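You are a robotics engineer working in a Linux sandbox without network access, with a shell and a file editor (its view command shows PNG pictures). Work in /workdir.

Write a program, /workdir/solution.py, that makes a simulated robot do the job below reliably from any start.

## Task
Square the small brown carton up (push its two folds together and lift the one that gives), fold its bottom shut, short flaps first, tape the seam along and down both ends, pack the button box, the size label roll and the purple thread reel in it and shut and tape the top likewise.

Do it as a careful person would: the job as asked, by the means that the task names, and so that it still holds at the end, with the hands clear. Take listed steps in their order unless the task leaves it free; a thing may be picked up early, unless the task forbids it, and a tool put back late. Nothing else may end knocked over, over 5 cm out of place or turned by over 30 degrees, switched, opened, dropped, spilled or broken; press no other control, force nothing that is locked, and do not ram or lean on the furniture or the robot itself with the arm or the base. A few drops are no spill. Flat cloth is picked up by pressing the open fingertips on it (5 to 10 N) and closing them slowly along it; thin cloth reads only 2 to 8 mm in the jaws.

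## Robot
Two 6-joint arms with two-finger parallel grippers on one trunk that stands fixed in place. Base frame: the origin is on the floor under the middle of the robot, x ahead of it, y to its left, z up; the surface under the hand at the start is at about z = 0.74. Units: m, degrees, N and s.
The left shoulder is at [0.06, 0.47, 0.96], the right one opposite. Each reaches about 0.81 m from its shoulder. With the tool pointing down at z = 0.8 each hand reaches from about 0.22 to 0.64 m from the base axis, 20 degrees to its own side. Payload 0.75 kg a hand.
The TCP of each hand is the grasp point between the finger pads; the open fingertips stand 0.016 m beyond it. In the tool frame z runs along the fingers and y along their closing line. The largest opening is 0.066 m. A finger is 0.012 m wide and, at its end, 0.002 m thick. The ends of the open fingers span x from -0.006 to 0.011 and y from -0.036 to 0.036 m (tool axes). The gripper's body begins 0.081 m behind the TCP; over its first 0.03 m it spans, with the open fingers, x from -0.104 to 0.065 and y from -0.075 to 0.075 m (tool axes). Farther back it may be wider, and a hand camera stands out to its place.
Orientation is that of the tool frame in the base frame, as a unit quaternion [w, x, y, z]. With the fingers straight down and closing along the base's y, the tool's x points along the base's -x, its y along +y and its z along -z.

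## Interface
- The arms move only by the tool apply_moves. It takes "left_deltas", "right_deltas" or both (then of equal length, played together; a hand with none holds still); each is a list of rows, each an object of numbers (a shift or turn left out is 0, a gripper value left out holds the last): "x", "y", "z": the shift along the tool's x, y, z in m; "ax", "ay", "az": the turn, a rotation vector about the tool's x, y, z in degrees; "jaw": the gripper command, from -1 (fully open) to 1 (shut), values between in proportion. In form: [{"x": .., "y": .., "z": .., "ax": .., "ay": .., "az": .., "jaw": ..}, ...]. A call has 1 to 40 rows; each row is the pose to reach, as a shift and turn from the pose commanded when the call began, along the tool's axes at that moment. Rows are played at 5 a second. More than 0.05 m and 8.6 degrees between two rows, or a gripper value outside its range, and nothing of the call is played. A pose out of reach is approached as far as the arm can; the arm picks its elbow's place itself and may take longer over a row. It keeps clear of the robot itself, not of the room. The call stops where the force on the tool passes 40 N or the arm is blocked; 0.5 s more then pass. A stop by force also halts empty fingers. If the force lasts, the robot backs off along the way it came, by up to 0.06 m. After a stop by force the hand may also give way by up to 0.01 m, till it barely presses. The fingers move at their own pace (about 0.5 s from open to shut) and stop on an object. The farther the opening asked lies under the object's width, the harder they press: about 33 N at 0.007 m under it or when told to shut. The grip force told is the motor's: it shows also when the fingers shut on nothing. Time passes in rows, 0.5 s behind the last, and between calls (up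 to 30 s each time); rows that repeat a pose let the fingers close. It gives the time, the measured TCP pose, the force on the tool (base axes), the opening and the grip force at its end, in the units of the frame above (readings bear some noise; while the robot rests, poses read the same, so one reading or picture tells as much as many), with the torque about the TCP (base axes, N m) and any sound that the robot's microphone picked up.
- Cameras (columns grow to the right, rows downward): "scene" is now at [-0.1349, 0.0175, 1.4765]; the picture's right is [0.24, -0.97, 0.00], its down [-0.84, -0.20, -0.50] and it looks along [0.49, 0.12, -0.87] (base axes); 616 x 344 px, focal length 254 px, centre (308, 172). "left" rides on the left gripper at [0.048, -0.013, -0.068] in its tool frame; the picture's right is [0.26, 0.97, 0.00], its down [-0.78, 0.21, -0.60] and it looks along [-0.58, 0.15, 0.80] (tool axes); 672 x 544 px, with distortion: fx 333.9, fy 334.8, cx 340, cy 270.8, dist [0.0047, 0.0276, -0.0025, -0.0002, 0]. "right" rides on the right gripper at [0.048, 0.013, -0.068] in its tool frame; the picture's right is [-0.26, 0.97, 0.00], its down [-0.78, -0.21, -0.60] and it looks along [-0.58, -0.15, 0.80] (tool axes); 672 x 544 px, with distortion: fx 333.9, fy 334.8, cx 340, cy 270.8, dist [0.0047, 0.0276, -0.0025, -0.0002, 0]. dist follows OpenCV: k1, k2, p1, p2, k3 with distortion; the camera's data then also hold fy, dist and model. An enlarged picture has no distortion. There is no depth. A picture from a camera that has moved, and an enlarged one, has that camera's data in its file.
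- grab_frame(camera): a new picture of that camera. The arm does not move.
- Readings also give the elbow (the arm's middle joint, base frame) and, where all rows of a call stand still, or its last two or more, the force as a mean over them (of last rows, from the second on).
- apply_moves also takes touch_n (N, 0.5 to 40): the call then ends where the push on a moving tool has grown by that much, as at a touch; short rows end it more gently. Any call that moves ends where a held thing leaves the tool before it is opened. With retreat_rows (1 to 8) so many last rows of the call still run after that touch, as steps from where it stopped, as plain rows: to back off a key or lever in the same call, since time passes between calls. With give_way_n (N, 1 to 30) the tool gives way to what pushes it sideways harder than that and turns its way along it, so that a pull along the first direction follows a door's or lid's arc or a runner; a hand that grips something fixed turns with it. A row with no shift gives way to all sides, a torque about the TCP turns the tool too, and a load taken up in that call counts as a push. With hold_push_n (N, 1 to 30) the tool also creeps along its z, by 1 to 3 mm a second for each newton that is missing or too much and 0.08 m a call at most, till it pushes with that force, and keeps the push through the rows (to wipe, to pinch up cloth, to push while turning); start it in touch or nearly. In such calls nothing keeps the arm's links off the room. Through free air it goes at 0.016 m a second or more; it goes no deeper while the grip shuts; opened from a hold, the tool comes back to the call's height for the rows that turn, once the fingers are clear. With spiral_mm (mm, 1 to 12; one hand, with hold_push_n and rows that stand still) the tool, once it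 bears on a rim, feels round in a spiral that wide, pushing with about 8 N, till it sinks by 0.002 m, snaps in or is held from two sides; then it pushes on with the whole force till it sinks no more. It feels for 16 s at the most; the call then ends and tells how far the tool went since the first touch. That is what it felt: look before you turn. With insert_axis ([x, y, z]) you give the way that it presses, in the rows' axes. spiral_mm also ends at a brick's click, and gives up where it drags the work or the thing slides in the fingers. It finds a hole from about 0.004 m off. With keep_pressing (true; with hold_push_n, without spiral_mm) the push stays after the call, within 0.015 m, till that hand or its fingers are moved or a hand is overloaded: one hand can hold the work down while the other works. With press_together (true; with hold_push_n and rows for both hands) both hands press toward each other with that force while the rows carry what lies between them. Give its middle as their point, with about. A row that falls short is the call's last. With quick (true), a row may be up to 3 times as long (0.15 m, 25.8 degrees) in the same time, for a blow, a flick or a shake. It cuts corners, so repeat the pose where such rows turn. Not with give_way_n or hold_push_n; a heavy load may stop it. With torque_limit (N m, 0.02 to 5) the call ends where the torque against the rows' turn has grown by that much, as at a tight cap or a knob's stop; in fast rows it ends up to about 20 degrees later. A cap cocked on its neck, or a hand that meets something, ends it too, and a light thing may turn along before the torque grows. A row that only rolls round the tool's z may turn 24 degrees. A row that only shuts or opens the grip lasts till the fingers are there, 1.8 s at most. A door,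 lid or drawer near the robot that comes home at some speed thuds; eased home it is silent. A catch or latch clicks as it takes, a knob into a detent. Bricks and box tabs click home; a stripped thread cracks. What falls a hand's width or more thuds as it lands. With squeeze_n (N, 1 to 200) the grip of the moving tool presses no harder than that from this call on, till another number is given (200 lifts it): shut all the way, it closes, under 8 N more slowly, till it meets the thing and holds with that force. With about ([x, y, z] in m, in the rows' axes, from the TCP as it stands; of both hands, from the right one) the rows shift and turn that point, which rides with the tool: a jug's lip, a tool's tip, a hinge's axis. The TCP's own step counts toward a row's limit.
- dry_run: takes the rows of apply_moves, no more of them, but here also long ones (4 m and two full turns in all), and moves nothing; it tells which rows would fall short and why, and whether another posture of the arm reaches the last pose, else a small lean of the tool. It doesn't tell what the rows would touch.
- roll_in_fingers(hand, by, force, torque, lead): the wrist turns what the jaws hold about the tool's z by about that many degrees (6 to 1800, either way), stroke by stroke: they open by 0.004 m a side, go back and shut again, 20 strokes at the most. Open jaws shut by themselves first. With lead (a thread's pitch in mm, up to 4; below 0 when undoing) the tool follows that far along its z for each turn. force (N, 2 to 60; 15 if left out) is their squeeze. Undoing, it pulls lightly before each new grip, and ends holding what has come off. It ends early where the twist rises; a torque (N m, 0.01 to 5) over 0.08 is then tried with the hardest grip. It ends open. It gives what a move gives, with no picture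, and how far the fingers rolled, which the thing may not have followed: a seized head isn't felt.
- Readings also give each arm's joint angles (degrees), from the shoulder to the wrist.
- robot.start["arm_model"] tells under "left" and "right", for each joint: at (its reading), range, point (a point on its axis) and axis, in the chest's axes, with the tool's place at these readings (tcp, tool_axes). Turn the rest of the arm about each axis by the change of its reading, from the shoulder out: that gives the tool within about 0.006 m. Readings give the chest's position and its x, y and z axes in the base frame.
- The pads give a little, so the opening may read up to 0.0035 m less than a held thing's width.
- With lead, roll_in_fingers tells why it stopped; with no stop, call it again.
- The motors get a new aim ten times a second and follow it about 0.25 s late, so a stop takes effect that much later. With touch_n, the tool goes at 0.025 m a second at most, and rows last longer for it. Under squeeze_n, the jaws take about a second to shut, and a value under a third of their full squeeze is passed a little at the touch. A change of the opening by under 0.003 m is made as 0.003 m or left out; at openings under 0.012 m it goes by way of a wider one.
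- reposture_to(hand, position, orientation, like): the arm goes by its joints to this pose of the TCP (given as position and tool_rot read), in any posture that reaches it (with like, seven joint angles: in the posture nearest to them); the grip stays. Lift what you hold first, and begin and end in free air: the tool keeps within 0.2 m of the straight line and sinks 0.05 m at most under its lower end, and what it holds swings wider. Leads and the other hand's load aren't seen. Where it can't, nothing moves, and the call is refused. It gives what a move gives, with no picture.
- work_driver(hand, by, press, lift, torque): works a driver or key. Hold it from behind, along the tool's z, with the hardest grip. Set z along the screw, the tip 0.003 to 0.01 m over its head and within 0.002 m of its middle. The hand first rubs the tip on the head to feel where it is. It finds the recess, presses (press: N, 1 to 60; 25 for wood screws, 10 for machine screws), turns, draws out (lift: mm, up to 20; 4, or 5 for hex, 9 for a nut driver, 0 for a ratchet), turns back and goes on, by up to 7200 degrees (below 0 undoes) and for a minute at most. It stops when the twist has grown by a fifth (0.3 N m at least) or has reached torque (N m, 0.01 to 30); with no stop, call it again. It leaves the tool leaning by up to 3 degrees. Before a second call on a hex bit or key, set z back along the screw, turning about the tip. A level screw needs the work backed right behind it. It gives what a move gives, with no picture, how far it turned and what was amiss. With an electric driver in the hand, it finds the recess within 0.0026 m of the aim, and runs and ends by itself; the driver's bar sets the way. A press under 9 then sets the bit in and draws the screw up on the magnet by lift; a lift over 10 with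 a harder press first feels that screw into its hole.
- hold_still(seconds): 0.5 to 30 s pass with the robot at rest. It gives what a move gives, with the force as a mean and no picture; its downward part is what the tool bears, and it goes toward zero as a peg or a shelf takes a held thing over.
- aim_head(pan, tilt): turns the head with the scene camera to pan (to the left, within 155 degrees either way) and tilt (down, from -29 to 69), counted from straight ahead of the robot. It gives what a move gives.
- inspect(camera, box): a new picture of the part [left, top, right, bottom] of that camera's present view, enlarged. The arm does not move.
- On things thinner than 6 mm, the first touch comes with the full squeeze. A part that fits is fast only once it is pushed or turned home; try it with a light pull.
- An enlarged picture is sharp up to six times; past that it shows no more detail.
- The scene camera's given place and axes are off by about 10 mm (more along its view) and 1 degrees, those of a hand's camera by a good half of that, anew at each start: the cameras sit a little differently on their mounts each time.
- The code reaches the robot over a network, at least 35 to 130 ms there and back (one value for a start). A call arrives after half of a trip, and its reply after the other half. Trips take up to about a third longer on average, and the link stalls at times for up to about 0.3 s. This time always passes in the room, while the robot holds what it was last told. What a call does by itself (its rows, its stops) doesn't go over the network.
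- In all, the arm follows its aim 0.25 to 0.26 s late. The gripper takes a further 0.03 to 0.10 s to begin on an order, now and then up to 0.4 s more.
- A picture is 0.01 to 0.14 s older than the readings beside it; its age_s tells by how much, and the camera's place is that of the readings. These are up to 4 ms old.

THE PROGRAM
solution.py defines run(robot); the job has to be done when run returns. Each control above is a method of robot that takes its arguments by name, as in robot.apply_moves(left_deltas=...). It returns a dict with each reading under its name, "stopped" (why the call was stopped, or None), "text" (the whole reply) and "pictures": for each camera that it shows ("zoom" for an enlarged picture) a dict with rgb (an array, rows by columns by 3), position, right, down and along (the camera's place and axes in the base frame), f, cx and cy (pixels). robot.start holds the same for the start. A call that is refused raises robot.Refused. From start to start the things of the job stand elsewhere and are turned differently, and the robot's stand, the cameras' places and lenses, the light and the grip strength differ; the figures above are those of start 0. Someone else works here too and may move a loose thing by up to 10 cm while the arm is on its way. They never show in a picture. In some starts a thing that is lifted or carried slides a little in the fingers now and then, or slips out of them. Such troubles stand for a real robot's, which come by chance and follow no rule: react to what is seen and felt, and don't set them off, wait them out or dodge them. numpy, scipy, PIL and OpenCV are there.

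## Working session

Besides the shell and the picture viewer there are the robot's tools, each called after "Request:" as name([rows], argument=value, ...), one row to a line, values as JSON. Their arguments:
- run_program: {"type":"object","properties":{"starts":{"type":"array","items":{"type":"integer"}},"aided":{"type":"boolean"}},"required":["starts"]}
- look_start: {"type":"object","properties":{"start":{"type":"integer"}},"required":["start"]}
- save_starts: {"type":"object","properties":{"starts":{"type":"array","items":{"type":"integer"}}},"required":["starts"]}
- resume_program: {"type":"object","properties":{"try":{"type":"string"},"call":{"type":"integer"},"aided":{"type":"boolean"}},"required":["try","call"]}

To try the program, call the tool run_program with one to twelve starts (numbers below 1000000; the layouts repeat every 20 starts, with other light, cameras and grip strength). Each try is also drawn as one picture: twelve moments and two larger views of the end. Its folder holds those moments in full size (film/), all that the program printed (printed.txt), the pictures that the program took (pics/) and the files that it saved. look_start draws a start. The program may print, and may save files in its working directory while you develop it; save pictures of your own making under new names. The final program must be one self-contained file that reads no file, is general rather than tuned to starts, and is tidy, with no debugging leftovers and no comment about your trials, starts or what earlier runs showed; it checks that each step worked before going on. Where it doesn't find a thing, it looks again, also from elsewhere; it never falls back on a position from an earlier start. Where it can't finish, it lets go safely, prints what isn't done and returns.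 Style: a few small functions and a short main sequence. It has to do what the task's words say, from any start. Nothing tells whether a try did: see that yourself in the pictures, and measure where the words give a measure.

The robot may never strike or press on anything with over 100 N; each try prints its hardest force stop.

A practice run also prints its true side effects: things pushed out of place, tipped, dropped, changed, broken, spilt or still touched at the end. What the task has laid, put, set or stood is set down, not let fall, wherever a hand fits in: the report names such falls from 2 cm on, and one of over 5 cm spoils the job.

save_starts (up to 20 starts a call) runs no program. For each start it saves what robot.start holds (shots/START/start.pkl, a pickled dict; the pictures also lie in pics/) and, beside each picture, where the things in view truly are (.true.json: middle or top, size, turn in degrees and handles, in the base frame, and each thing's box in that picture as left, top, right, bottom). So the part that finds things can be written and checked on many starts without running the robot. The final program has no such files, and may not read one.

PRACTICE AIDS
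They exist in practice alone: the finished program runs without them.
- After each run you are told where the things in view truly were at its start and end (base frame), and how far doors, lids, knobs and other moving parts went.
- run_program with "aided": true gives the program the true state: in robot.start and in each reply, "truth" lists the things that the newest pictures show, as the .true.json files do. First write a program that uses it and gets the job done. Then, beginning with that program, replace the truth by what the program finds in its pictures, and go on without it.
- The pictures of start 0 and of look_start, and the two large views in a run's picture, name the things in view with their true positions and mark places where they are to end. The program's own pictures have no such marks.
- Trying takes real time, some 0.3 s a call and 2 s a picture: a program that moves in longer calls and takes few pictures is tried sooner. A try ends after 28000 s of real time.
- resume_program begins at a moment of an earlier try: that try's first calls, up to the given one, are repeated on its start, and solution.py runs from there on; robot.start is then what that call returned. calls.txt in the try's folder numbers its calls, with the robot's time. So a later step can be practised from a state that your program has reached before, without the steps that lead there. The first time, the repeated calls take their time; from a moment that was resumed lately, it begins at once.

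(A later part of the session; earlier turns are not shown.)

```bash
cd /workdir && cat src/b_see.py src/c_cal.py
```

```text
# ---------------------------------------------------------------- seeing

CARD_COLOUR = np.array([180.0, 143.0, 98.0])


class View:
    """A picture with its camera put right and its colours balanced on the carton's brown."""

    def __init__(self, picture, camera_error, colour_gain):
        self.picture = picture
        self.f, self.middle = picture['f'], np.array([picture['cx'], picture['cy']]) - 0.5
        self.place(camera_error)
        self.rgb = cv2.GaussianBlur(np.asarray(picture['rgb'], np.float32), (0, 0), 1.0) * np.float32(colour_gain)
        self.hue, self.sat, self.val = cv2.split(cv2.cvtColor(self.rgb / 255, cv2.COLOR_RGB2HSV))
        self.tape = self.colour(15, 36, 0.62) & (self.val > 0.25)
        self.card = self.colour(18, 42, 0.33) & (self.val > 0.12)
        self.white = (self.sat < 0.3) & (self.val > 0.5) & (self.rgb[..., 0] > 0.95 * self.rgb[..., 2])
        amber = self.colour(34, 62, 0.4) & (self.val > 0.4)
        self.masks = {'tape': self.tape, 'white': self.white, 'amber': amber, 'red': self.colour(-20, 13, 0.5),
                      'pale': self.white | self.colour(34, 70, 0.2), 'blue': self.colour(200, 240, 0.4),
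                      'purple': self.colour(255, 325, 0.3)}
        self.table = self.colour(180, 240, 0.07) & (self.sat < 0.38) & (self.val > 0.2)
        self.robot = ~self.card & (self.sat < 0.45) & ((self.val < 0.28) | (self.val < 0.42) & (self.sat < 0.12))

    def place(self, camera_error):
        self.origin = np.array(self.picture['position']) + camera_error[:3]
        self.axes = Rotation.from_rotvec(camera_error[3:]).apply([self.picture[k] for k in ('right', 'down', 'along')])

    def colour(self, low_hue, high_hue, least_saturation):
        return ((self.hue - low_hue) % 360 < high_hue - low_hue) & (self.sat > least_saturation)

    def project(self, points):
        local = (points - self.origin) @ self.axes.T
        return self.middle + self.f * local[..., :2] / local[..., 2:]

    def ground(self, pixels, z):
        """The points at a height that these pixels show."""
        rays = (np.asarray(pixels) - self.middle) / self.f @ self.axes[:2] + self.axes[2]
        return self.origin + rays * (z - self.origin[2]) / rays[..., 2:]

    def outline(self, solids):
        """The mask of the pixels that some convex solids, given by their corners, cover."""
        mask = np.zeros(self.val.shape, np.uint8)
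        for corners in solids:
            cv2.fillConvexPoly(mask, cv2.convexHull((16 * self.project(corners)).astype(np.int32)), 1, cv2.LINE_8, 4)
        return mask

    def hide(self, solid):
        """Counts what lies within a solid's outline as part of the robot."""
        hidden = self.outline([solid]) > 0
        self.robot, self.white = self.robot | hidden, self.white & ~hidden

    def votes(self, mask):
        """1 for a pixel of the mask, 0 where the robot may hide it, else -1."""
        return np.where(mask, 1, np.where(self.robot, 0, -1)).astype(np.float32)

    def support(self, solids, votes):
        mask = self.outline(solids)
        return cv2.mean(votes, mask)[0] * cv2.countNonZero(mask)

    def share(self, solids, mask):
        """The part of the solids' outline that the mask fills, of all that the robot does not hide."""
        shown = (self.outline(solids) > 0) & (mask | ~self.robot)
        return float((mask & shown).sum() / max(1, shown.sum()))

    def blobs(self, mask, least_area, z):
        """The patches of a mask that are no smaller than an area in m2, as points at a height, the largest first."""
        count, labels, stats, _ = cv2.connectedComponentsWithStats(cv2.medianBlur(mask.astype(np.uint8), 3))
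        areas = stats[:, cv2.CC_STAT_AREA] * ((self.origin[2] - z) / self.axes[2, 2] / self.f) ** 2
        return [self.ground(np.argwhere(labels == k)[:, ::-1], z) for k in np.argsort(-areas) if k and areas[k] > least_area]


def climb(score, start, steps, rounds=5):
    """The parameters of the nearest peak of a score, by a pattern search with shrinking steps."""
    x, steps = np.array(start, float), np.array(steps, float)
    best = score(x)
    for _ in range(rounds):
        for _ in range(25):
            before = x
            for change in (*np.diag(steps), *np.diag(-steps), None):
                trial = 2 * x - before if change is None else x + change
                value = score(trial)
                if value > best:
                    x, best = trial, value
            if x is before:
                break
        steps /= 2
    return x


def slide(score, start, steps):
    """Like climb, for a score whose peak is a slanting ridge."""
    x = np.zeros(len(start))
    for size in (1, 0.5, -0.3):
        simplex = x + size * np.vstack([0 * x, np.eye(len(x))])
        x = minimize(lambda k: -score(start + k * steps), x, method='Nelder-Mead',
                     options={'initial_simplex': simplex, 'xatol': 0.03, 'fatol': np.inf}).x
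    return start + x * steps


def placed(solids, x, y, yaw=0.0):
    turn = rot(Z, yaw).T
    return [corners @ turn + [x, y, TABLE] for corners in solids]


def long_axis(points):
    """The yaw of the longer side of the least rectangle round some points."""
    _, (a, b), angle = cv2.minAreaRect(np.float32(points[:, :2] * 1000))
    return angle if a > b else angle + 90

# the carton, hinge to hinge
LENGTH, WIDTH, HEIGHT, FLAP, BOARD = 0.19, 0.129, 0.096, 0.066, 0.0035
EDGE = HEIGHT / 2 + FLAP
RIM_ON_FLAPS, RIM_ON_BOTTOM = TABLE + FLAP + HEIGHT, TABLE + BOARD + HEIGHT


def lying_carton(opening=2.0, tilt=0.0):
    """The carton's boards as it lies: x from its left fold, opened by an angle and tilted about that fold."""
    front, side = (size * np.array([cos(a), 0, sin(a)]) for size, a in ((LENGTH, tilt), (WIDTH, tilt + opening)))
    solids = []
    for start, along, upper in ((0 * X, front, -1), (front, side, -1), (0 * X, side, 1), (side, front, 1)):
        axes = np.array([unit(along), Y, upper * np.cross(unit(along), Y)])
        reach = EDGE if along is front else EDGE - 0.004
        for inset, half in ((0, HEIGHT / 2), (0.003, reach)):
            solids.append(start + BOARD * Z + cuboid((inset, norm(along) - inset), (-half, half), (0, BOARD)) @ axes)
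    return solids


@dataclass
class Flat:
    """The lying carton: the middle of its left fold, the yaw toward its right fold, and how far it is opened and tilted."""
    fold: np.ndarray
    yaw: float
    opening: float = 2.0
    tilt: float = 0.0

    @property
    def axes(self):
        return heading(self.yaw), heading(self.yaw + 90)

    def point(self, along, across=0.0, up=0.0):
        return self.fold + rot(Z, self.yaw) @ [along, across, up]

    def solids(self):
        return placed(lying_carton(self.opening, self.tilt), *self.fold[:2], self.yaw)


def fit_flat(view, guess, lifted=False):
    def model(k):
        return Flat(at_height(k, TABLE), *k[2:])

    votes = view.votes(view.card & ~view.tape)
    start, steps = [*guess.fold[:2], guess.yaw, guess.opening, guess.tilt], [0.008, 0.008, 2, 4, 2]
    size = 5 if lifted else 3
    return model(climb(lambda k: view.support(model(k).solids(), votes), start[:size], steps[:size]))


def find_flat(view):
    """The flat carton in a picture, or None."""
    for points in view.blobs(view.card & ~view.tape, 0.02, TABLE + 0.008):
        yaw = wrap(long_axis(points) + 90, 180) - 90
        flat = fit_flat(view, Flat(points.mean(0) - (LENGTH + WIDTH) / 2 * heading(yaw), yaw))
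        if view.share(flat.solids(), view.card) > 0.9:
            return flat
    return None


@dataclass
class Box:
    """The standing carton: its middle on the table, the yaw of its seam, the angle between its walls,
    the height of its rim, and how far its upper flaps are folded in (the right or near one first)."""
    middle: np.ndarray
    yaw: float
    angle: float = 90.0
    rim: float = RIM_ON_FLAPS
    long_flaps: tuple = (0.0, 0.0)
    short_flaps: tuple = (0.0, 0.0)

    @property
    def axes(self):
        return heading(self.yaw), heading(self.yaw + 90)

    def point(self, along, across=0.0, above_rim=0.0):
        return at_height(self.middle, self.rim) + rot(Z, self.yaw) @ [along, across, above_rim]

    def with_flap(self, kind, side, fold):
        return replace(self, **{kind: tuple(fold if k == side else old for k, old in zip((-1, 1), getattr(self, kind)))})

    def corner(self, along, across):
        """The outer top corner on the side that two signs give."""
        return self.point(along * LENGTH / 2, across * BOARD) + across * WIDTH / 2 * heading(self.yaw + self.angle) \
            + along * BOARD / 2 * heading(self.yaw + self.angle - 90)

    def wall(self, along, across):
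        """The middle of the flap hinge on the side that one sign gives, and the direction into the carton there."""
        if along:
            return self.point(along * LENGTH / 2, 0, -0.004), -along * heading(self.yaw + self.angle - 90)
        return self.point(0, across * BOARD / 2) + across * WIDTH / 2 * heading(self.yaw + self.angle), -across * self.axes[1]

    def solids(self):
        corners = [self.corner(*signs) for signs in product((-1, 1), repeat=2)]
        solids = [np.array(corners + [at_height(c, TABLE) for c in corners])]
        for side, long, short in zip((-1, 1), self.long_flaps, self.short_flaps):
            for ends, inward, fold, drop in (([self.corner(k, side) for k in (-1, 1)], self.yaw + 90, long, 0),
                                             ([self.corner(side, k) for k in (-1, 1)], self.yaw + self.angle - 90, short, 0.004)):
                hinge = np.array(ends) + 0.004 * unit(ends[1] - ends[0]) * [[1], [-1]] - drop * Z
                solids.append(np.vstack([hinge, hinge + FLAP * (cos(fold) * Z - sin(fold) * side * heading(inward))]))
        return solids


def fit_box(view, guess, free_flaps=False):
    def model(k):
        flaps = {'long_flaps': tuple(k[4:])} if free_flaps else {}
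        return replace(guess, middle=at_height(k, TABLE), yaw=k[2], angle=k[3], **flaps)

    votes = view.votes(view.card) - view.white
    start, steps = [*guess.middle[:2], guess.yaw, guess.angle, *guess.long_flaps], [0.012, 0.012, 5, 5, 10, 10]
    size = 6 if free_flaps else 4
    return model(slide(lambda k: view.support(model(k).solids(), votes), start[:size], steps[:size]))


FINGERS = np.vstack([cuboid((-0.004, 0.004), (-0.001, 0.001), (0,)), cuboid((-0.021, 0.021), (-0.014, 0.014), (-0.04,))])


def find_fingertip(view, p, R, within):
    """The pixel of the shut fingertips that are expected at a pose, or None."""
    scale = view.f / ((p - view.origin) @ view.axes[2])
    size, pad = int(0.022 * scale), int(within * scale)
    expected = view.project(p)
    x, y = np.round(expected).astype(int)
    if not (size <= x < view.val.shape[1] - size and size <= y < view.val.shape[0] - size):
        return None
    wedge = view.outline([p + FINGERS @ R.T])[y - size:y + size + 1, x - size:x + size + 1] > 0
    disc = np.hypot(*np.mgrid[-size:size + 1, -size:size + 1]) <= size
    template = np.float32(disc * np.where(wedge, 1, -1) / disc.sum())
    dark = np.pad(np.float32(2 * np.clip((0.42 - view.val) / 0.16, 0, 1) * (view.sat < 0.45) - 1), pad)
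    match = cv2.matchTemplate(dark[y - size:y + size + 2 * pad + 1, x - size:x + size + 2 * pad + 1], template, cv2.TM_CCORR)
    _, best, _, place = cv2.minMaxLoc(match)
    return expected + place - pad if best > 0.75 else None


@dataclass
class Thing:
    """A loose thing: its size, its parts (each with its colour and the colour that it covers),
    its place on the carton's floor, and where it was last seen."""
    name: str
    size: tuple
    parts: list
    slot: tuple = None
    middle: np.ndarray = None
    yaw: float = 0.0

    @property
    def round(self):
        return self.size[0] == self.size[1]

    def point(self, along=0.0, across=0.0, up=0.0):
        return self.middle + rot(Z, self.yaw) @ [along, across, up]

    def gap(self, points):
        """How near some points come to it."""
        x, y, z = np.abs((points - self.middle) @ rot(Z, self.yaw)).T
        beside = np.hypot(x, y) - self.size[0] / 2 if self.round else np.maximum(x - self.size[0] / 2, y - self.size[1] / 2)
        return np.maximum(beside, z - self.size[2]).min()


def reel():
    parts = [(cylinder(0.0205, (0.004, 0.056)), 'purple', None), (cylinder(0.022, (0.055, 0.058)), 'pale', 'purple')]
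    return Thing('the thread reel', (0.044, 0.044, 0.058), parts, (0.017, -0.031))


def label_roll():
    parts = [(cylinder(0.0115, (0.03,)), 'amber', 'white'), (cylinder(0.025, (0, 0.03)), 'white', None)]
    return Thing('the label roll', (0.05, 0.05, 0.03), parts, (0.034, 0.031))


def button_box():
    parts = [(cuboid((-0.0375, 0.0375), (-0.024, 0.024), (0, 0.032)), 'blue', None),
             (cuboid((-0.031, 0.031), (-0.018, 0.018), (0.032,)), 'white', 'blue')]
    return Thing('the button box', (0.075, 0.048, 0.032), parts, (-0.036, 0.02))


def tape_gun():
    parts = [(cuboid((-0.06, 0.067), (-0.009, 0.009), (0.013, 0.045)), 'red', None),
             (cylinder(0.0505, (0.004, 0.054), 0.128, 0.0275), 'tape', None),
             (cylinder(0.036, (0.053,), 0.128, 0.0275), 'red', 'tape')]
    return Thing('the tape gun', (0.12, 0.022, 0.047), parts)


def find_thing(view, thing):
    """Notes where a picture shows the thing best; tells whether it shows it at all."""
    def score(k):
        return sum(view.support(placed([solid], *k), vote) for (solid, _, _), vote in zip(thing.parts, votes))

    def agreement(k):
        masks = [view.outline(placed([solid], *k)) > 0 for solid, _, _ in thing.parts]
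        covered = sum((mask for mask, part in zip(masks, thing.parts) if part[2]), 0 * masks[0]) > 0
        shown = [mask if under else mask & ~covered for mask, (_, _, under) in zip(masks, thing.parts)]
        return min((mask & view.masks[part[1]]).sum() / max(1, mask.sum()) for mask, part in zip(shown, thing.parts))

    votes = [view.votes(view.masks[colour]) - (view.votes(view.masks[under]) if under else 0) for _, colour, under in thing.parts]
    first, colour, _ = thing.parts[0]
    fits = [climb(score, [*points.mean(0)[:2], wrap(long_axis(points), 180)], [0.005, 0.005, 4])
            for points in view.blobs(view.masks[colour], 1.2e-4, TABLE + first[:, 2].mean())[:12]]
    best = max(fits, key=agreement, default=None)
    if best is None or agreement(best) < 0.45:
        return False
    thing.middle, thing.yaw = at_height(best, TABLE), best[2]
    return True


def leaflet_front(view):
    """The x of the foot of the leaflet that stands behind the work."""
    for points in view.blobs(view.white, 0.01, TABLE)[:1]:
        bands = np.round(points[:, 1] / 0.02)
        return float(np.percentile([points[bands == k, 0].min() for k in np.unique(bands)], 25))
    return None

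# ---------------------------------------------------------------- calibration

# fingertip position, yaw and pitch of the left hand, then of the right one
CALIBRATION_POSES = [((0.35, 0.08, 0.89), -90, 12, (0.33, -0.31, 0.89), 90, 12),
                     ((0.39, -0.03, 0.89), -90, 25, (0.37, -0.32, 0.88), 62, 25),
                     ((0.33, -0.05, 0.84), -90, 45, (0.43, -0.18, 0.84), 90, 40),
                     ((0.40, 0.00, 0.84), -120, 55, (0.30, -0.15, 0.83), 120, 55),
                     ((0.42, 0.07, 0.85), -120, 60, (0.39, -0.14, 0.83), 145, 55),
                     ((0.27, 0.07, 0.90), -120, 55, (0.37, -0.31, 0.90), 150, 70),
                     ((0.27, 0.06, 0.94), -150, 12, (0.26, -0.24, 0.97), 150, 55)]
CAMERA_SPREAD = [0.013, 0.01, 0.013, 0.018, 0.018, 0.018]
JOINT_SPREAD = [1.5, 0.8, 1.0, 4.0, 1.5]
PANS = (-15, -35, 10)


def survey(rig):
    """Parks the arms, balances the colours and finds the flat carton, turning the head if need be."""
    rig.park(rig.left, rig.right)
    for pan in PANS:
        view = rig.overview(pan)
        for points in view.blobs(view.colour(20, 44, 0.28) & (view.val > 0.3), 0.03, TABLE)[:3]:
            columns, rows = np.round(view.project(points)).astype(int).T
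            rig.colour_gain = CARD_COLOUR / np.median(view.rgb[rows, columns], axis=0)
            rig.carton = find_flat(View(view.picture, rig.camera_error, rig.colour_gain))
            if rig.carton:
                return
        rig.colour_gain = np.ones(3)
    raise Failed('the carton was not found')


def fold_pixels(view, flat):
    """The pixels of the flat carton's two folds; their true distance tells how far off the camera is."""
    solids, votes = lying_carton(), view.votes(view.card & ~view.tape)
    x, y, yaw, stretch, _ = climb(lambda k: view.support(placed([s * [k[3], k[4], 1] for s in solids], *k[:3]), votes),
                                  [*flat.fold[:2], flat.yaw, 1, 1], [0.004, 0.004, 1, 0.012, 0.012])
    return view.project(np.array([x, y, TABLE + 0.007]) + np.outer([0, stretch * (LENGTH + WIDTH)], heading(yaw)))


def fit_calibration(rig, shots, within, ruler):
    """Fits the camera's error and the joint offsets to the fingertips that lie near where they are expected."""
    def apply(k):
        rig.camera_error, rig.left.offsets[:5], rig.right.offsets[:5] = k[:6], k[6:11], k[11:]
        for view in [ruler[0]] + [shot[0] for shot in shots]:
            view.place(rig.camera_error)

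    def misses(k):
        apply(k * spread)
        tips = [(view.project(arm.forward(q + arm.error(q))[0]) - pixel) / view.f / 0.0015 for view, arm, q, pixel in seen]
        length = norm(np.diff(ruler[0].ground(ruler[1], TABLE + 0.007), axis=0))
        return np.concatenate([*tips, [(length - LENGTH - WIDTH) / 0.0015]])

    def softened(k):
        miss = misses(k)
        return np.concatenate([np.sign(miss) * np.sqrt(4 * np.log1p(miss ** 2 / 4)), k])

    spread = np.array(CAMERA_SPREAD + 2 * JOINT_SPREAD)
    seen = [(view, arm, q, find_fingertip(view, *arm.forward(q + arm.error(q)), within)) for view, arm, q in shots]
    seen = [shot for shot in seen if shot[3] is not None]
    rough = least_squares(lambda k: np.concatenate([misses(k) / 3, k]), np.zeros(16), loss='soft_l1').x
    miss = misses(least_squares(softened, rough).x)[:-1].reshape(-1, 2)
    return [arm for (_, arm, _, _), m in zip(seen, miss) if norm(m) < 3]


def calibrate(rig):
    """Shows the fingertips to the camera in several postures, so that hands and pictures agree."""
    view = rig.look(rig.carton.point(0.16), 0.28)
    ruler, shots = (view, fold_pixels(view, fit_flat(view, rig.carton))), []
    for nudge in (0 * Y, 0.03 * X - 0.04 * Y):
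        for poses in CALIBRATION_POSES:
            goals = {arm: (nudge + p, aim(yaw, pitch), SHUT) for arm, (p, yaw, pitch) in ((rig.left, poses[:3]), (rig.right, poses[3:]))}
            rig.travel(goals)
            view = rig.look((rig.left.p + rig.right.p) / 2, norm(rig.left.p - rig.right.p) / 2 + 0.12)
            shots += [(view, arm, arm.read_joints()) for arm in goals]
        rig.park(rig.left, rig.right, clear=0)
        fit_calibration(rig, shots, 0.06, ruler)
        agreed = fit_calibration(rig, shots, 0.012, ruler)
        if min(agreed.count(rig.left), agreed.count(rig.right)) >= 5:
            return
    raise Failed('the camera does not show the fingertips')



def locate(rig, thing):
    """Finds a thing where it was last seen, or else anywhere on the table, turning the head if need be."""
    if thing.middle is not None and find_thing(rig.look(thing.middle, 0.3), thing):
        return
    for pan in PANS:
        if find_thing(rig.overview(pan), thing):
            find_thing(rig.look(thing.middle, 0.3), thing)
            rig.turn_head(PANS[0])
            return
    raise Failed(f'{thing.name} was not found')


def see_flat(rig):
    """The flat carton as it lies now."""
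    flat = find_flat(rig.look(rig.carton.point(0.16), 0.3)) or find_flat(rig.overview(PANS[0]))
    if not flat:
        raise Failed('the carton was lost from sight')
    rig.carton = flat
    return flat


def see_lifted(rig, flat):
    """The lying carton, which may be opened or tilted."""
    view = rig.look(flat.point(0.16, 0, 0.05), 0.3)
    votes = view.votes(view.card & ~view.tape)
    fits = [fit_flat(view, replace(flat, opening=opening, tilt=tilt), lifted=True) for opening, tilt in ((48, 0), (22, 0), (2, 15))]
    return max(fits, key=lambda fit: view.support(fit.solids(), votes))


def see_box(rig, free_flaps=False):
    """The standing carton as it is now; it is sought farther round if it is not where it was."""
    for reach, half_width in ((0.03, 0.36), (0.12, 0.5)):
        old, view = rig.carton, rig.look(rig.carton.point(0, 0, -0.03), half_width)
        view.hide(rig.right.where() + cuboid(*[(-0.04, 0.04)] * 3))
        votes, shifts = view.votes(view.card) - view.white, np.arange(-reach, reach + 0.01, 0.03)

        def support(box):
            return view.support(box.solids(), votes)

        guesses = [max((replace(old, middle=old.middle + [x, y, 0], yaw=old.yaw + turn) for x, y in product(shifts, shifts)), key=support)
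                   for turn in (0, -15, 15, -35, 35)]
        box = max((fit_box(view, guess, free_flaps) for guess in guesses), key=support)
        if view.share(box.solids(), view.card) > 0.85:
            rig.carton = box
            return box
    raise Failed('the carton was lost from sight')


def find_everything(rig):
    view = rig.overview(PANS[0])
    rig.back = leaflet_front(view) or see_flat(rig).fold[0] + 0.15
    rig.gun, rig.goods = tape_gun(), [button_box(), reel(), label_roll()]
    for thing in [rig.gun] + rig.goods:
        find_thing(view, thing)
        locate(rig, thing)
```

```bash
cd /workdir && cat src/d_square.py
```

```text
# ---------------------------------------------------------------- squaring up

SEAM_YAW = -33
WALL_MIDDLE = RIM_ON_FLAPS - HEIGHT / 2


def pin(flat, height):
    """The left hand's pose just short of the ledge by which the lower board sticks out."""
    v = flat.axes[1]
    return flat.point(0.108, -EDGE - 0.008, height), rot(v, -28) @ frame(sin(27) * v - cos(27) * Z, v)


def flat_place(rig, flat):
    """The nearest place where the flat carton lies clear of the deck and the gun and in both hands' reach."""
    y = np.clip(flat.fold[1], max(-0.075, rig.gun.middle[1] + 0.473), 0.16)
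    least_x = 0.41 - rig.left.deck_room(*pin(Flat(np.array([0.41, y, TABLE]), -90), 0.01))
    return Flat(np.array([np.clip(flat.point(0.16)[0], least_x + 0.004, 0.48), y, TABLE]), -90)


def drag_into_reach(rig):
    """Drags the flat carton under pressed fingertips to where both hands can get at it."""
    for _ in range(5):
        flat = see_flat(rig)
        goal = flat_place(rig, flat)
        if norm(goal.fold - flat.fold) < 0.015 and abs(goal.yaw - flat.yaw) < 5 and rig.left.deck_room(*pin(flat, 0.01)) > 0:
            return
        ways = [(arm, [(f.point(along, 0, 0.025), aim(f.yaw + 90, 90)) for f in (flat, goal)])
                for along in (0.155, 0.2, 0.11) for arm in (rig.right, rig.left)]
        arm, ((start, R), (end, turned)) = max(ways, key=lambda way: min(8, way[0].margin(way[1])))
        rig.travel({arm: (start + 0.055 * Z, R, OPEN)})
        arm.move(start)
        rig.settle(arm)
        pressed = arm.feel() - 0.012
        arm.follow([(at_height(start, pressed),), (at_height(end, pressed), turned)], step=0.005, turn=1.5)
        arm.shift((end - arm.where()) * [1, 1, 0], step=0.003)
        arm.shift(0.04 * Z, step=0.005)
        rig.park(arm)
    raise Failed('the carton could not be brought into reach')


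def lifter(flat, lower_tip, pitch, jaw=OPEN):
    """The right hand with its lower fingertip at a point, set to lift the carton's right fold."""
    (u, v), slant = flat.axes, np.interp(flat.fold[1], [-0.02, 0.11], [30, 10])
    R = rot(v, -pitch) @ frame(sin(slant) * v - cos(slant) * u, Z)
    return lower_tip + jaw / 2 * R[:, 1], R, jaw


def lifter_arc(flat, angles):
    """The right hand's way round the crease between the two lower walls."""
    radii, pitches = np.interp(angles, [0, 60], [0.115, 0.106]), np.interp(angles, [15, 40], [38, 30])
    return [lifter(flat, flat.point(LENGTH + r * cos(a), -0.07, r * sin(a)), pitch) for a, r, pitch in zip(angles, radii, pitches)]


def lift_fold(rig, flat, pin_height):
    """The left hand pins the lower board by the ledge that sticks out; the right pushes its fold in and up."""
    left, right, (u, v) = rig.left, rig.right, flat.axes
    (ledge, R), beside = pin(flat, 0.02), lifter(flat, flat.point(LENGTH + WIDTH + 0.008, -0.07, 0.02), 38)
    ready = {left: (ledge, R, SHUT), right: beside}
    rig.travel({arm: (p + 0.1 * Z + 0.02 * v, R, jaw) for arm, (p, R, jaw) in ready.items()})
    rig.move({arm: [pose] for arm, pose in ready.items()}, step=0.02)
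    rig.settle(left, right)
    floor = replace(flat, fold=flat.fold + (right.feel() - beside[0][2] + 0.02) * Z)
    ledge = at_height(ledge, left.feel() + pin_height)
    left.move(ledge + 0.016 * Z - 0.003 * v, R, step=0.005)
    left.creep([ledge + ahead * v + up * Z for ahead, up in ((-0.002, 0.009), (0, 0.004), (0.003, 0.001), (0.006, 0), (0.01, 0), (0.014, -0.001))])
    left.follow([(left.p + 0.004 * v - 0.008 * Z,), (left.p + 0.008 * v - 0.024 * Z,)], step=0.002)
    right.follow(lifter_arc(floor, [0]), step=0.004)
    rig.move({right: lifter_arc(floor, np.linspace(2, 48, 24)), left: [(left.p + k * v,) for k in np.linspace(0, 0.012, 24)]})
    opened = see_lifted(rig, flat).opening > 35
    right.follow(lifter_arc(floor, np.linspace(48, 12 * opened, 14)))
    right.shift(0.05 * u + 0.015 * Z, step=0.01)
    left.follow([(left.p + 0.024 * Z - 0.016 * v,), (left.p + 0.04 * Z - 0.03 * v,), (left.p + 0.13 * Z - 0.03 * v,)], step=0.006)
    rig.park(left, right)
    return opened


def stand_up(rig, flat):
    """Pinches the right fold and stands the carton on its top flaps, its far end first so that it comes to stand level."""
    arm, (u, v) = rig.right, flat.axes
    diagonal = norm(LENGTH * X + WIDTH * heading(flat.opening))
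    stages = [(diagonal + 0.02, 4, OPEN)] + [(diagonal - 0.028, a, OPEN) for a in np.linspace(4, 26, 10)]
    stages += [(diagonal - 0.028, 26, jaw) for jaw in np.linspace(0.06, 0, 10)]
    path = [lifter(flat, flat.point(r * cos(a), 0, r * sin(a)), 41 - a / 2, jaw) for r, a, jaw in stages]
    rig.travel({arm: (path[0][0] + 0.08 * Z, *path[0][1:])})
    arm.move(path[0][0], step=0.015)
    rig.settle(arm, within=0.003)
    arm.follow(path, step=0.01)
    fold = np.array([min(0.45, rig.back - 0.145), min(flat.fold[1] - 0.02, max(rig.gun.middle[1] + 0.37, -0.04)), TABLE])
    if arm.reading('width') > 0.003:
        p, R, _ = lifter(flat, fold + 0.288 * u + 0.19 * Z, 0, SHUT)
        arm.move(p, R, step=0.015, turn=4)
        arm.move(R=rot(v, -5) @ rot(u, -90) @ R)
        arm.move(at_height(p, WALL_MIDDLE - 0.012), step=0.004)
    held = arm.reading('width') > 0.003
    arm.follow([(None, None, jaw) for jaw in np.arange(0.004, 0.036, 0.0032).repeat(2)] + [(None, None, OPEN)])
    arm.shift(0.06 * u + 0.01 * Z, step=0.01)
    rig.park(arm)
    if held:
        rig.carton = Box(fold + 0.157 * u, flat.yaw - 7, angle=13)
    return held


def open_and_stand(rig):
    for pin_height in (0.007, 0.0055, 0.009, 0.007, 0.0045):
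        drag_into_reach(rig)
        if lift_fold(rig, rig.carton, pin_height) and stand_up(rig, see_lifted(rig, rig.carton)):
            return
    raise Failed('the carton would not open')


def overbend(rig, box, angle):
    """Pushes the two folds together, with the flanks of the shut fingers, till the walls stand at an angle."""
    arms, folds = (rig.left, rig.right), [at_height(box.corner(k, k), WALL_MIDDLE) for k in (-1, 1)]
    line = unit(folds[1] - folds[0])
    flanks = {arm: np.array([0, -0.012 * arm.side, -0.025]) for arm in arms}

    def push(by, share=0.5, **options):
        rig.move({rig.left: [(rig.left.p + share * by * line,)], rig.right: [(rig.right.p - (1 - share) * by * line,)]}, **options)

    def excess():
        diagonal = norm(LENGTH * X + WIDTH * heading(angle)) + BOARD
        return norm(rig.left.where(flanks[rig.left]) - rig.right.where(flanks[rig.right])) - diagonal

    turns = {rig.left: aim(yaw_of(line) + 52, 25), rig.right: aim(yaw_of(line) + 138, 30)}
    rig.travel({arm: (fold - turns[arm] @ flanks[arm] - 0.025 * arm.side * line + 0.13 * Z, turns[arm], SHUT)
                for arm, fold in zip(arms, folds)})
    rig.move({arm: [(arm.p - 0.13 * Z,)] for arm in arms}, step=0.02)
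    rig.settle(*arms)
    push(0.05, step=0.004)
    push(excess(), share=0.15, step=0.004)
    for _ in range(3):
        push(np.clip(excess(), 0, 0.02), step=0.002)
    rig.wait(30)
    rig.carton = Box(at_height(sum(arm.where(flanks[arm]) for arm in arms) / 2, TABLE), yaw_of(line) - 37)
    push(-0.14, step=0.004)
    rig.park(*arms, clear=1.0)


def square_up(rig):
    angle = 128
    for _ in range(4):
        box = see_box(rig)
        if box.angle > 86:
            return
        overbend(rig, box, angle)
        angle += 3
    raise Failed('the carton would not stay square')


def carrying_paths(box, middle, turn):
    """The ways in which a hand that pinches one of the upright flaps can shift and turn the carton."""
    stages = [replace(box, middle=box.middle + k * (middle - box.middle), yaw=box.yaw + k * turn) for k in np.linspace(0, 1, 9)]
    upright = [(0, 1), (0, -1)] + [(1, 0), (-1, 0)] * (not any(box.short_flaps))
    for side, flip, lean in product(upright, (1, -1), (0, -25, 25)):
        walls = [stage.wall(*side) for stage in stages]
        yield [(hinge + 0.03 * Z, rot(inward, lean) @ frame(-Z, flip * inward)) for hinge, inward in walls]


def work_spot(rig):
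    """Where the carton is folded and taped: in the left hand's reach, off the leaflet, and beside the goods if may be."""
    x = np.clip(rig.back - 0.19, 0.355, 0.41)
    beside_goods = min([thing.middle[1] - 0.17 for thing in rig.goods], default=0)
    return np.array([x, np.clip(beside_goods, 0.7 * x - 0.418, -0.11), TABLE])


def set_in_place(rig):
    """Turns the carton, by an upright flap, so that its seam runs as the tape gun needs it."""
    arm, spot = rig.right, rig.spot
    for _ in range(4):
        box = see_box(rig)
        turn = wrap(SEAM_YAW - box.yaw, 180)
        if norm(spot - box.middle) < 0.015 and abs(turn) < 5:
            rig.carton = replace(box, yaw=SEAM_YAW - turn)
            return
        turns = [turn] + [turn - 180 * np.sign(turn)] * int(abs(turn) > 70)
        turn, path = max(((t, path) for t in turns for path in carrying_paths(box, spot, t)),
                         key=lambda way: min(arm.margin(way[1]), 25) + 40 * -way[1][0][1][2, 2])
        (p, R), end = path[0], path[-1][0]
        rig.travel({arm: (p + 0.08 * Z, R, 0.05)})
        arm.move(p, step=0.012)
        rig.settle(arm)
        arm.grip(SHUT, slowly=True)
        arm.follow([(p + 0.005 * Z, R) for p, R in path] + [(end,)], step=0.015, turn=4)
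        arm.grip(0.045, slowly=True)
        arm.shift(0.07 * Z, step=0.015)
        rig.carton = replace(box, middle=spot, yaw=box.yaw + turn)
        rig.park(arm)
    raise Failed('the carton could not be turned')
```

```bash
cd /workdir && cat src/e_shut.py
```

```text
# ---------------------------------------------------------------- folding

def bending_path(hinge, inward, upright, lean, fold):
    """The hand first leans over with the pinched flap, then opens and presses it on with the outer fingertip."""
    axis = np.cross(Z, inward)
    # fold, lean, jaw and how far below the flap the hand aims
    keys = [(0, 0, 0, 0.002), (lean, lean, 0, 0.01), (lean + 4, lean, 0.008, 0.01), (lean + 17, lean - 6, 0.04, 0.009), (fold, 0, 0.04, 0.005)]
    stages = np.vstack([np.linspace(a, b, count + 1)[1:] for a, b, count in zip(keys, keys[1:], (11, 1, 4, 10))])
    return [(hinge + rot(axis, a) @ (0.043 * Z - 0.0015 * inward) - load * Z + rot(axis, b) @ inward * jaw / 2, rot(axis, b) @ upright, jaw)
            for a, b, jaw, load in stages]


def bend_flap(rig, hinge, inward, lean, fold):
    arm = rig.right
    upright = max((frame(-Z, k * inward) for k in (1, -1)), key=lambda R: arm.margin(bending_path(hinge, inward, R, 25, fold)))
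    path = max((bending_path(hinge, inward, upright, lean - less, fold) for less in (0, 3, 6, 9)), key=lambda way: min(0, arm.margin(way)))
    rig.travel({arm: (hinge + 0.1 * Z, upright, 0.045)})
    arm.move(hinge + 0.043 * Z, step=0.012)
    rig.settle(arm)
    arm.grip(SHUT, slowly=True)
    arm.follow(path, step=0.01, turn=6)


def fold_short_flap(rig, side):
    """Bends a short flap in and creases it against its wall, so that it stays down."""
    arm, box = rig.right, replace(see_box(rig), angle=90)
    hinge, inward = box.wall(side, 0)
    hinge = hinge + 0.015 * box.axes[1]
    bend_flap(rig, hinge, inward, 58, 115)
    arm.shift(0.06 * Z, step=0.008)
    astride = hinge + 0.012 * inward
    arm.move(astride + 0.045 * Z, jaw=OPEN)
    rig.settle(arm)
    arm.move(astride - 0.034 * Z, step=0.008)
    rig.settle(arm)
    arm.grip(0.03, slowly=True)
    rig.wait(30)
    arm.grip(0.05, slowly=True)
    arm.shift(0.07 * Z, step=0.004)
    rig.carton = box.with_flap('short_flaps', side, 90)
    rig.park(arm, clear=box.rim + FLAP + 0.03)


def fold_short_flaps(rig):
    for side in (-1, 1):
        fold_short_flap(rig, side)


def fold_long_flap(rig, arm):
    """Lays the shut fingers' underside on the edge of the long flap on the arm's side and leads that edge down."""
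    box, load = see_box(rig, free_flaps=True), 0.028 if arm is rig.left else 0.015
    (hinge, inward), first = box.wall(0, arm.side), box.long_flaps[arm is rig.left]

    def pose(fold, below):
        R = aim(box.yaw + 33 - 90 * arm.side, np.interp(fold, [35, 85], [10, 45]))
        return hinge + FLAP * (cos(fold) * Z + sin(fold) * inward) - R @ [0.0105, 0, -0.017] - below * Z, R, SHUT

    rig.travel({arm: pose(first, -0.04 - FLAP * (1 - cos(first)))})
    arm.move(*pose(first, -0.01), step=0.01)
    rig.settle(arm)
    arm.follow([pose(first + 2, 0.004), pose(first + 8, 0.6 * load)], step=0.004)
    arm.follow([pose(fold, load) for fold in np.linspace(first + 16, 90, 12)], step=0.004)
    rig.wait(20)
    arm.follow([pose(80, 0), pose(55, -0.01), pose(55, -0.05)], step=0.006)
    rig.carton = box.with_flap('long_flaps', arm.side, 55)
    rig.park(arm, clear=0)


def fold_long_flaps(rig):
    for arm in (rig.right, rig.left):
        fold_long_flap(rig, arm)
    if min(see_box(rig, free_flaps=True).long_flaps) < 38:
        raise Failed('the long flaps did not stay folded')


# ---------------------------------------------------------------- taping

# the gun lies on its side: x from the handle toward the roller, z along the roller
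GUN_GRIP = np.array([0.0583, 0, 0.0107]), frame(sin(40) * X - cos(40) * Z, -Y)
ROLLER = np.array([0.2345, -0.031, 0.029])
GUN_TAPE = [np.vstack([cylinder(0.0125, (0.005, 0.053), *ROLLER[:2]), cuboid((0.1717,), (0.053,), (0.005, 0.053))]),
            cylinder(0.0505, (0.005, 0.053), 0.128, 0.028)]
GUN_HULL = np.vstack([*GUN_TAPE, cuboid((-0.06,), (-0.011, 0.011), (0.011, 0.047))])


def in_hand(points, grip):
    """Points of the gun in the tool's frame."""
    return (points - grip[0]) @ grip[1]


def gun_pose(box, grip, along, above_rim, pitch, across=0.0):
    """The hand's pose that puts the gun's roller at a place on the seam's line, with the gun pitched down."""
    u, v = box.axes
    nose = cos(pitch) * u - sin(pitch) * Z
    R = np.column_stack([nose, np.cross(-v, nose), -v]) @ grip[1]
    return box.point(along, across, above_rim) - R @ in_hand(ROLLER, grip), R


def gun_aloft(rig):
    """The pose by way of which the gun is carried to the carton and back."""
    y = min(rig.gun.middle[1], rig.carton.middle[1] - 0.38)
    return gun_pose(Box(np.array([0.45, y, TABLE]), SEAM_YAW), GUN_GRIP, 0, 0.05, 65)


def gun_lying(rig):
    """The hand's way from above down to the lying gun, rolled a little where the wrist would be at its limit."""
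    p = rig.gun.point(*GUN_GRIP[0])
    ways = [[(p + up * Z, rot(Z, rig.gun.yaw) @ rot(X, roll) @ rot(Y, -raised) @ GUN_GRIP[1]) for up, raised in ((0.075, 10), (0.045, 4), (0, 0))]
            for roll in (0, 4, -4)]
    return max(ways, key=lambda way: min(0, rig.right.margin(way)))


def holds_gun(rig):
    return 0.016 < rig.right.reading('width') < 0.028


def see_grip(rig):
    """How the gun has come to sit in the hand, seen against the bare table beside the carton; None if it has slipped too far."""
    def grip(k):
        return GUN_GRIP[0] + k[0] * X, rot(Y, k[1]) @ GUN_GRIP[1]

    def solids(k):
        return [p + in_hand(points, grip(k)) @ R.T for points in GUN_TAPE]

    arm = rig.right
    arm.move(*gun_pose(rig.carton, GUN_GRIP, 0.12, 0.87 - rig.carton.rim, 85, across=-0.17))
    view, (p, R) = rig.look(arm.where(in_hand(ROLLER, GUN_GRIP)) + 0.03 * Z, 0.25), arm.measured()
    votes = view.votes(view.card | view.masks['red'])
    fits = [climb(lambda k: view.support(solids(k), votes), [0, turn], [0.004, 1.5]) for turn in (-3, -12, 6)]
    slid, turned = best = max(fits, key=lambda k: view.support(solids(k), votes))
    log('    grip', best, view.share(solids(best)[:1], view.card))
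    return grip(best) if abs(slid) < 0.02 and -18 < turned < 6 else None


def take_gun(rig):
    arm = rig.right
    for _ in range(4):
        locate(rig, rig.gun)
        above, near, lying = gun_lying(rig)
        rig.travel({arm: (*above, OPEN)})
        arm.move(*near, step=0.012)
        rig.settle(arm)
        if arm.move(*lying, step=0.005):
            arm.grip(SHUT, slowly=True)
        arm.follow([near, above], step=0.01)
        if not holds_gun(rig):
            rig.park(arm)
            continue
        arm.hull = np.vstack([HAND_HULL, in_hand(GUN_HULL, GUN_GRIP)])
        rig.travel({arm: gun_aloft(rig)})
        rig.grip = see_grip(rig)
        if rig.grip and holds_gun(rig):
            return
        put_gun_back(rig)
    raise Failed('the tape gun could not be picked up')


def put_gun_back(rig):
    arm, (above, near, lying) = rig.right, gun_lying(rig)
    arm.move(*gun_aloft(rig))
    rig.travel({arm: above})
    rig.settle(arm)
    arm.follow([near, lying], step=0.005)
    arm.grip(OPEN, slowly=True)
    arm.hull = HAND_HULL
    arm.follow([near, above], step=0.015)
    rig.park(arm, clear=0)


def hold_down(rig, along, across, above, R, jaw):
    """Brings the left fingertips in from the side and presses them on the carton's top."""
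    arm, box = rig.left, rig.carton
    rig.travel({arm: (box.point(along, 0.11, 0.07), R, jaw)})
    arm.move(box.point(along, 0.075, above))
    rig.settle(arm, within=0.003)
    arm.move(box.point(along, across, above), step=0.012)
    arm.move(box.point(along, across, -0.022), step=0.004)


def let_up(rig):
    rig.left.move(at_height(rig.left.p, rig.carton.rim + 0.03), step=0.005)
    rig.left.follow([(rig.left.p + 0.09 * rig.carton.axes[1] + up * Z,) for up in (0, 0.04)])


def roll(rig, *places, step=0.004):
    """Leads the gun's roller through places on the seam's line and gives what was heard meanwhile."""
    rig.heard = ''
    rig.right.follow([gun_pose(rig.carton, rig.grip, *place) for place in places], step=step, turn=2.5)
    return rig.heard


def tape_far_end(rig):
    """Rolls up the far wall, harder each time, till the tape is heard to come off the roll."""
    roll(rig, (0.135, 0.05, 90, -0.15), (0.135, 0.05, 97), step=0.02)
    for pressed in (0.082, 0.074, 0.066):
        roll(rig, (0.128, -0.06, 97), step=0.012)
        rig.settle(rig.right, point=in_hand(ROLLER, rig.grip))
        if 'rip' in roll(rig, (pressed, -0.06, 97, 0.008), (pressed, -0.008, 97, 0.008)):
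            return True
        roll(rig, (0.135, -0.008, 97))
    return False


def tape_top(rig):
    """Rolls along the seam; half way, the left hand changes over from before the roller to behind it."""
    heard = roll(rig, (0.094, 0.014, 97), (0.075, 0.014, 97), (0.06, 0.003, 97), (-0.005, 0.003, 97))
    let_up(rig)
    heard += roll(rig, (-0.02, 0.003, 80))
    hold_down(rig, 0.05, 0.01, 0.025, aim(rig.carton.yaw - 65, 26), SHUT)
    heard += roll(rig, (-0.085, 0.003, 85), (-0.115, 0.003, 85))
    return 'snap' not in heard


def tape_near_end(rig):
    """Turns the gun round the edge and rolls down the near wall."""
    return 'snap' not in roll(rig, (-0.12, 0.008, 70), (-0.12, 0.008, 35), (-0.122, -0.014, 35), (-0.083, -0.018, 35), (-0.083, -0.06, 35))


def tape_seam(rig):
    box = see_box(rig, free_flaps=True)
    hold_down(rig, -0.05, 0, 0.07, aim(box.yaw - 47, 38), OPEN)
    rig.carton = replace(box, long_flaps=(90, 90))
    taped = tape_far_end(rig) and tape_top(rig) and tape_near_end(rig)
    roll(rig, (-0.135, -0.06, 45), (-0.15, 0, 60), (-0.15, 0.06, 65), step=0.008)
    let_up(rig)
    rig.park(rig.left, clear=0)
    return taped


# ---------------------------------------------------------------- turning over

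def turn_over(rig):
    """Takes the carton between the open jaws of both hands, by two opposite corners, and rolls it over."""
    box, arms = see_box(rig), (rig.left, rig.right)
    u, v = box.axes
    axis, half_diagonal = unit(u - v), (box.corner(1, -1) - box.corner(-1, 1)) / 2
    turn = -86 - yaw_of(axis)

    def poses(middle, gap, turned=0.0, roll=0.0):
        M, pitch = rot(Z, turned) @ rot(axis, roll), 37 * cos(roll)
        return {arm: (middle + arm.side * M @ ((0.033 - 0.006 * abs(sin(pitch))) * axis - half_diagonal - gap * unit(half_diagonal)),
                      M @ aim(yaw_of(arm.side * axis), pitch) @ rot(Z, 180), OPEN) for arm in arms}

    def go(stages, **options):
        return rig.move({arm: [poses(*stage)[arm] for stage in stages] for arm in arms}, **options)

    start, aloft = at_height(box.middle, WALL_MIDDLE - 0.018), np.array([0.42, -0.12, 0.95])
    end = at_height(box.middle, RIM_ON_BOTTOM - HEIGHT / 2 + 0.018)
    rig.travel(poses(start + 0.14 * Z, 0.04))
    go([(start, 0.04)], step=0.015)
    rig.settle(*arms)
    go([(start, -0.014)], step=0.004)
    go([(start + 0.09 * Z, -0.014), (aloft, -0.014, turn)], step=0.01)
    go([(aloft, -0.014, turn, roll) for roll in np.linspace(0, 180, 38)])
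    go([(end + 0.09 * Z, -0.014, turn, 180), (end - 0.004 * Z, -0.014, turn, 180)], step=0.006)
    go([(end, 0.045, turn, 180)], step=0.005)
    rig.carton = Box(box.middle, box.yaw + turn - 90, 180 - box.angle, RIM_ON_BOTTOM)
    rig.park(*arms)
```

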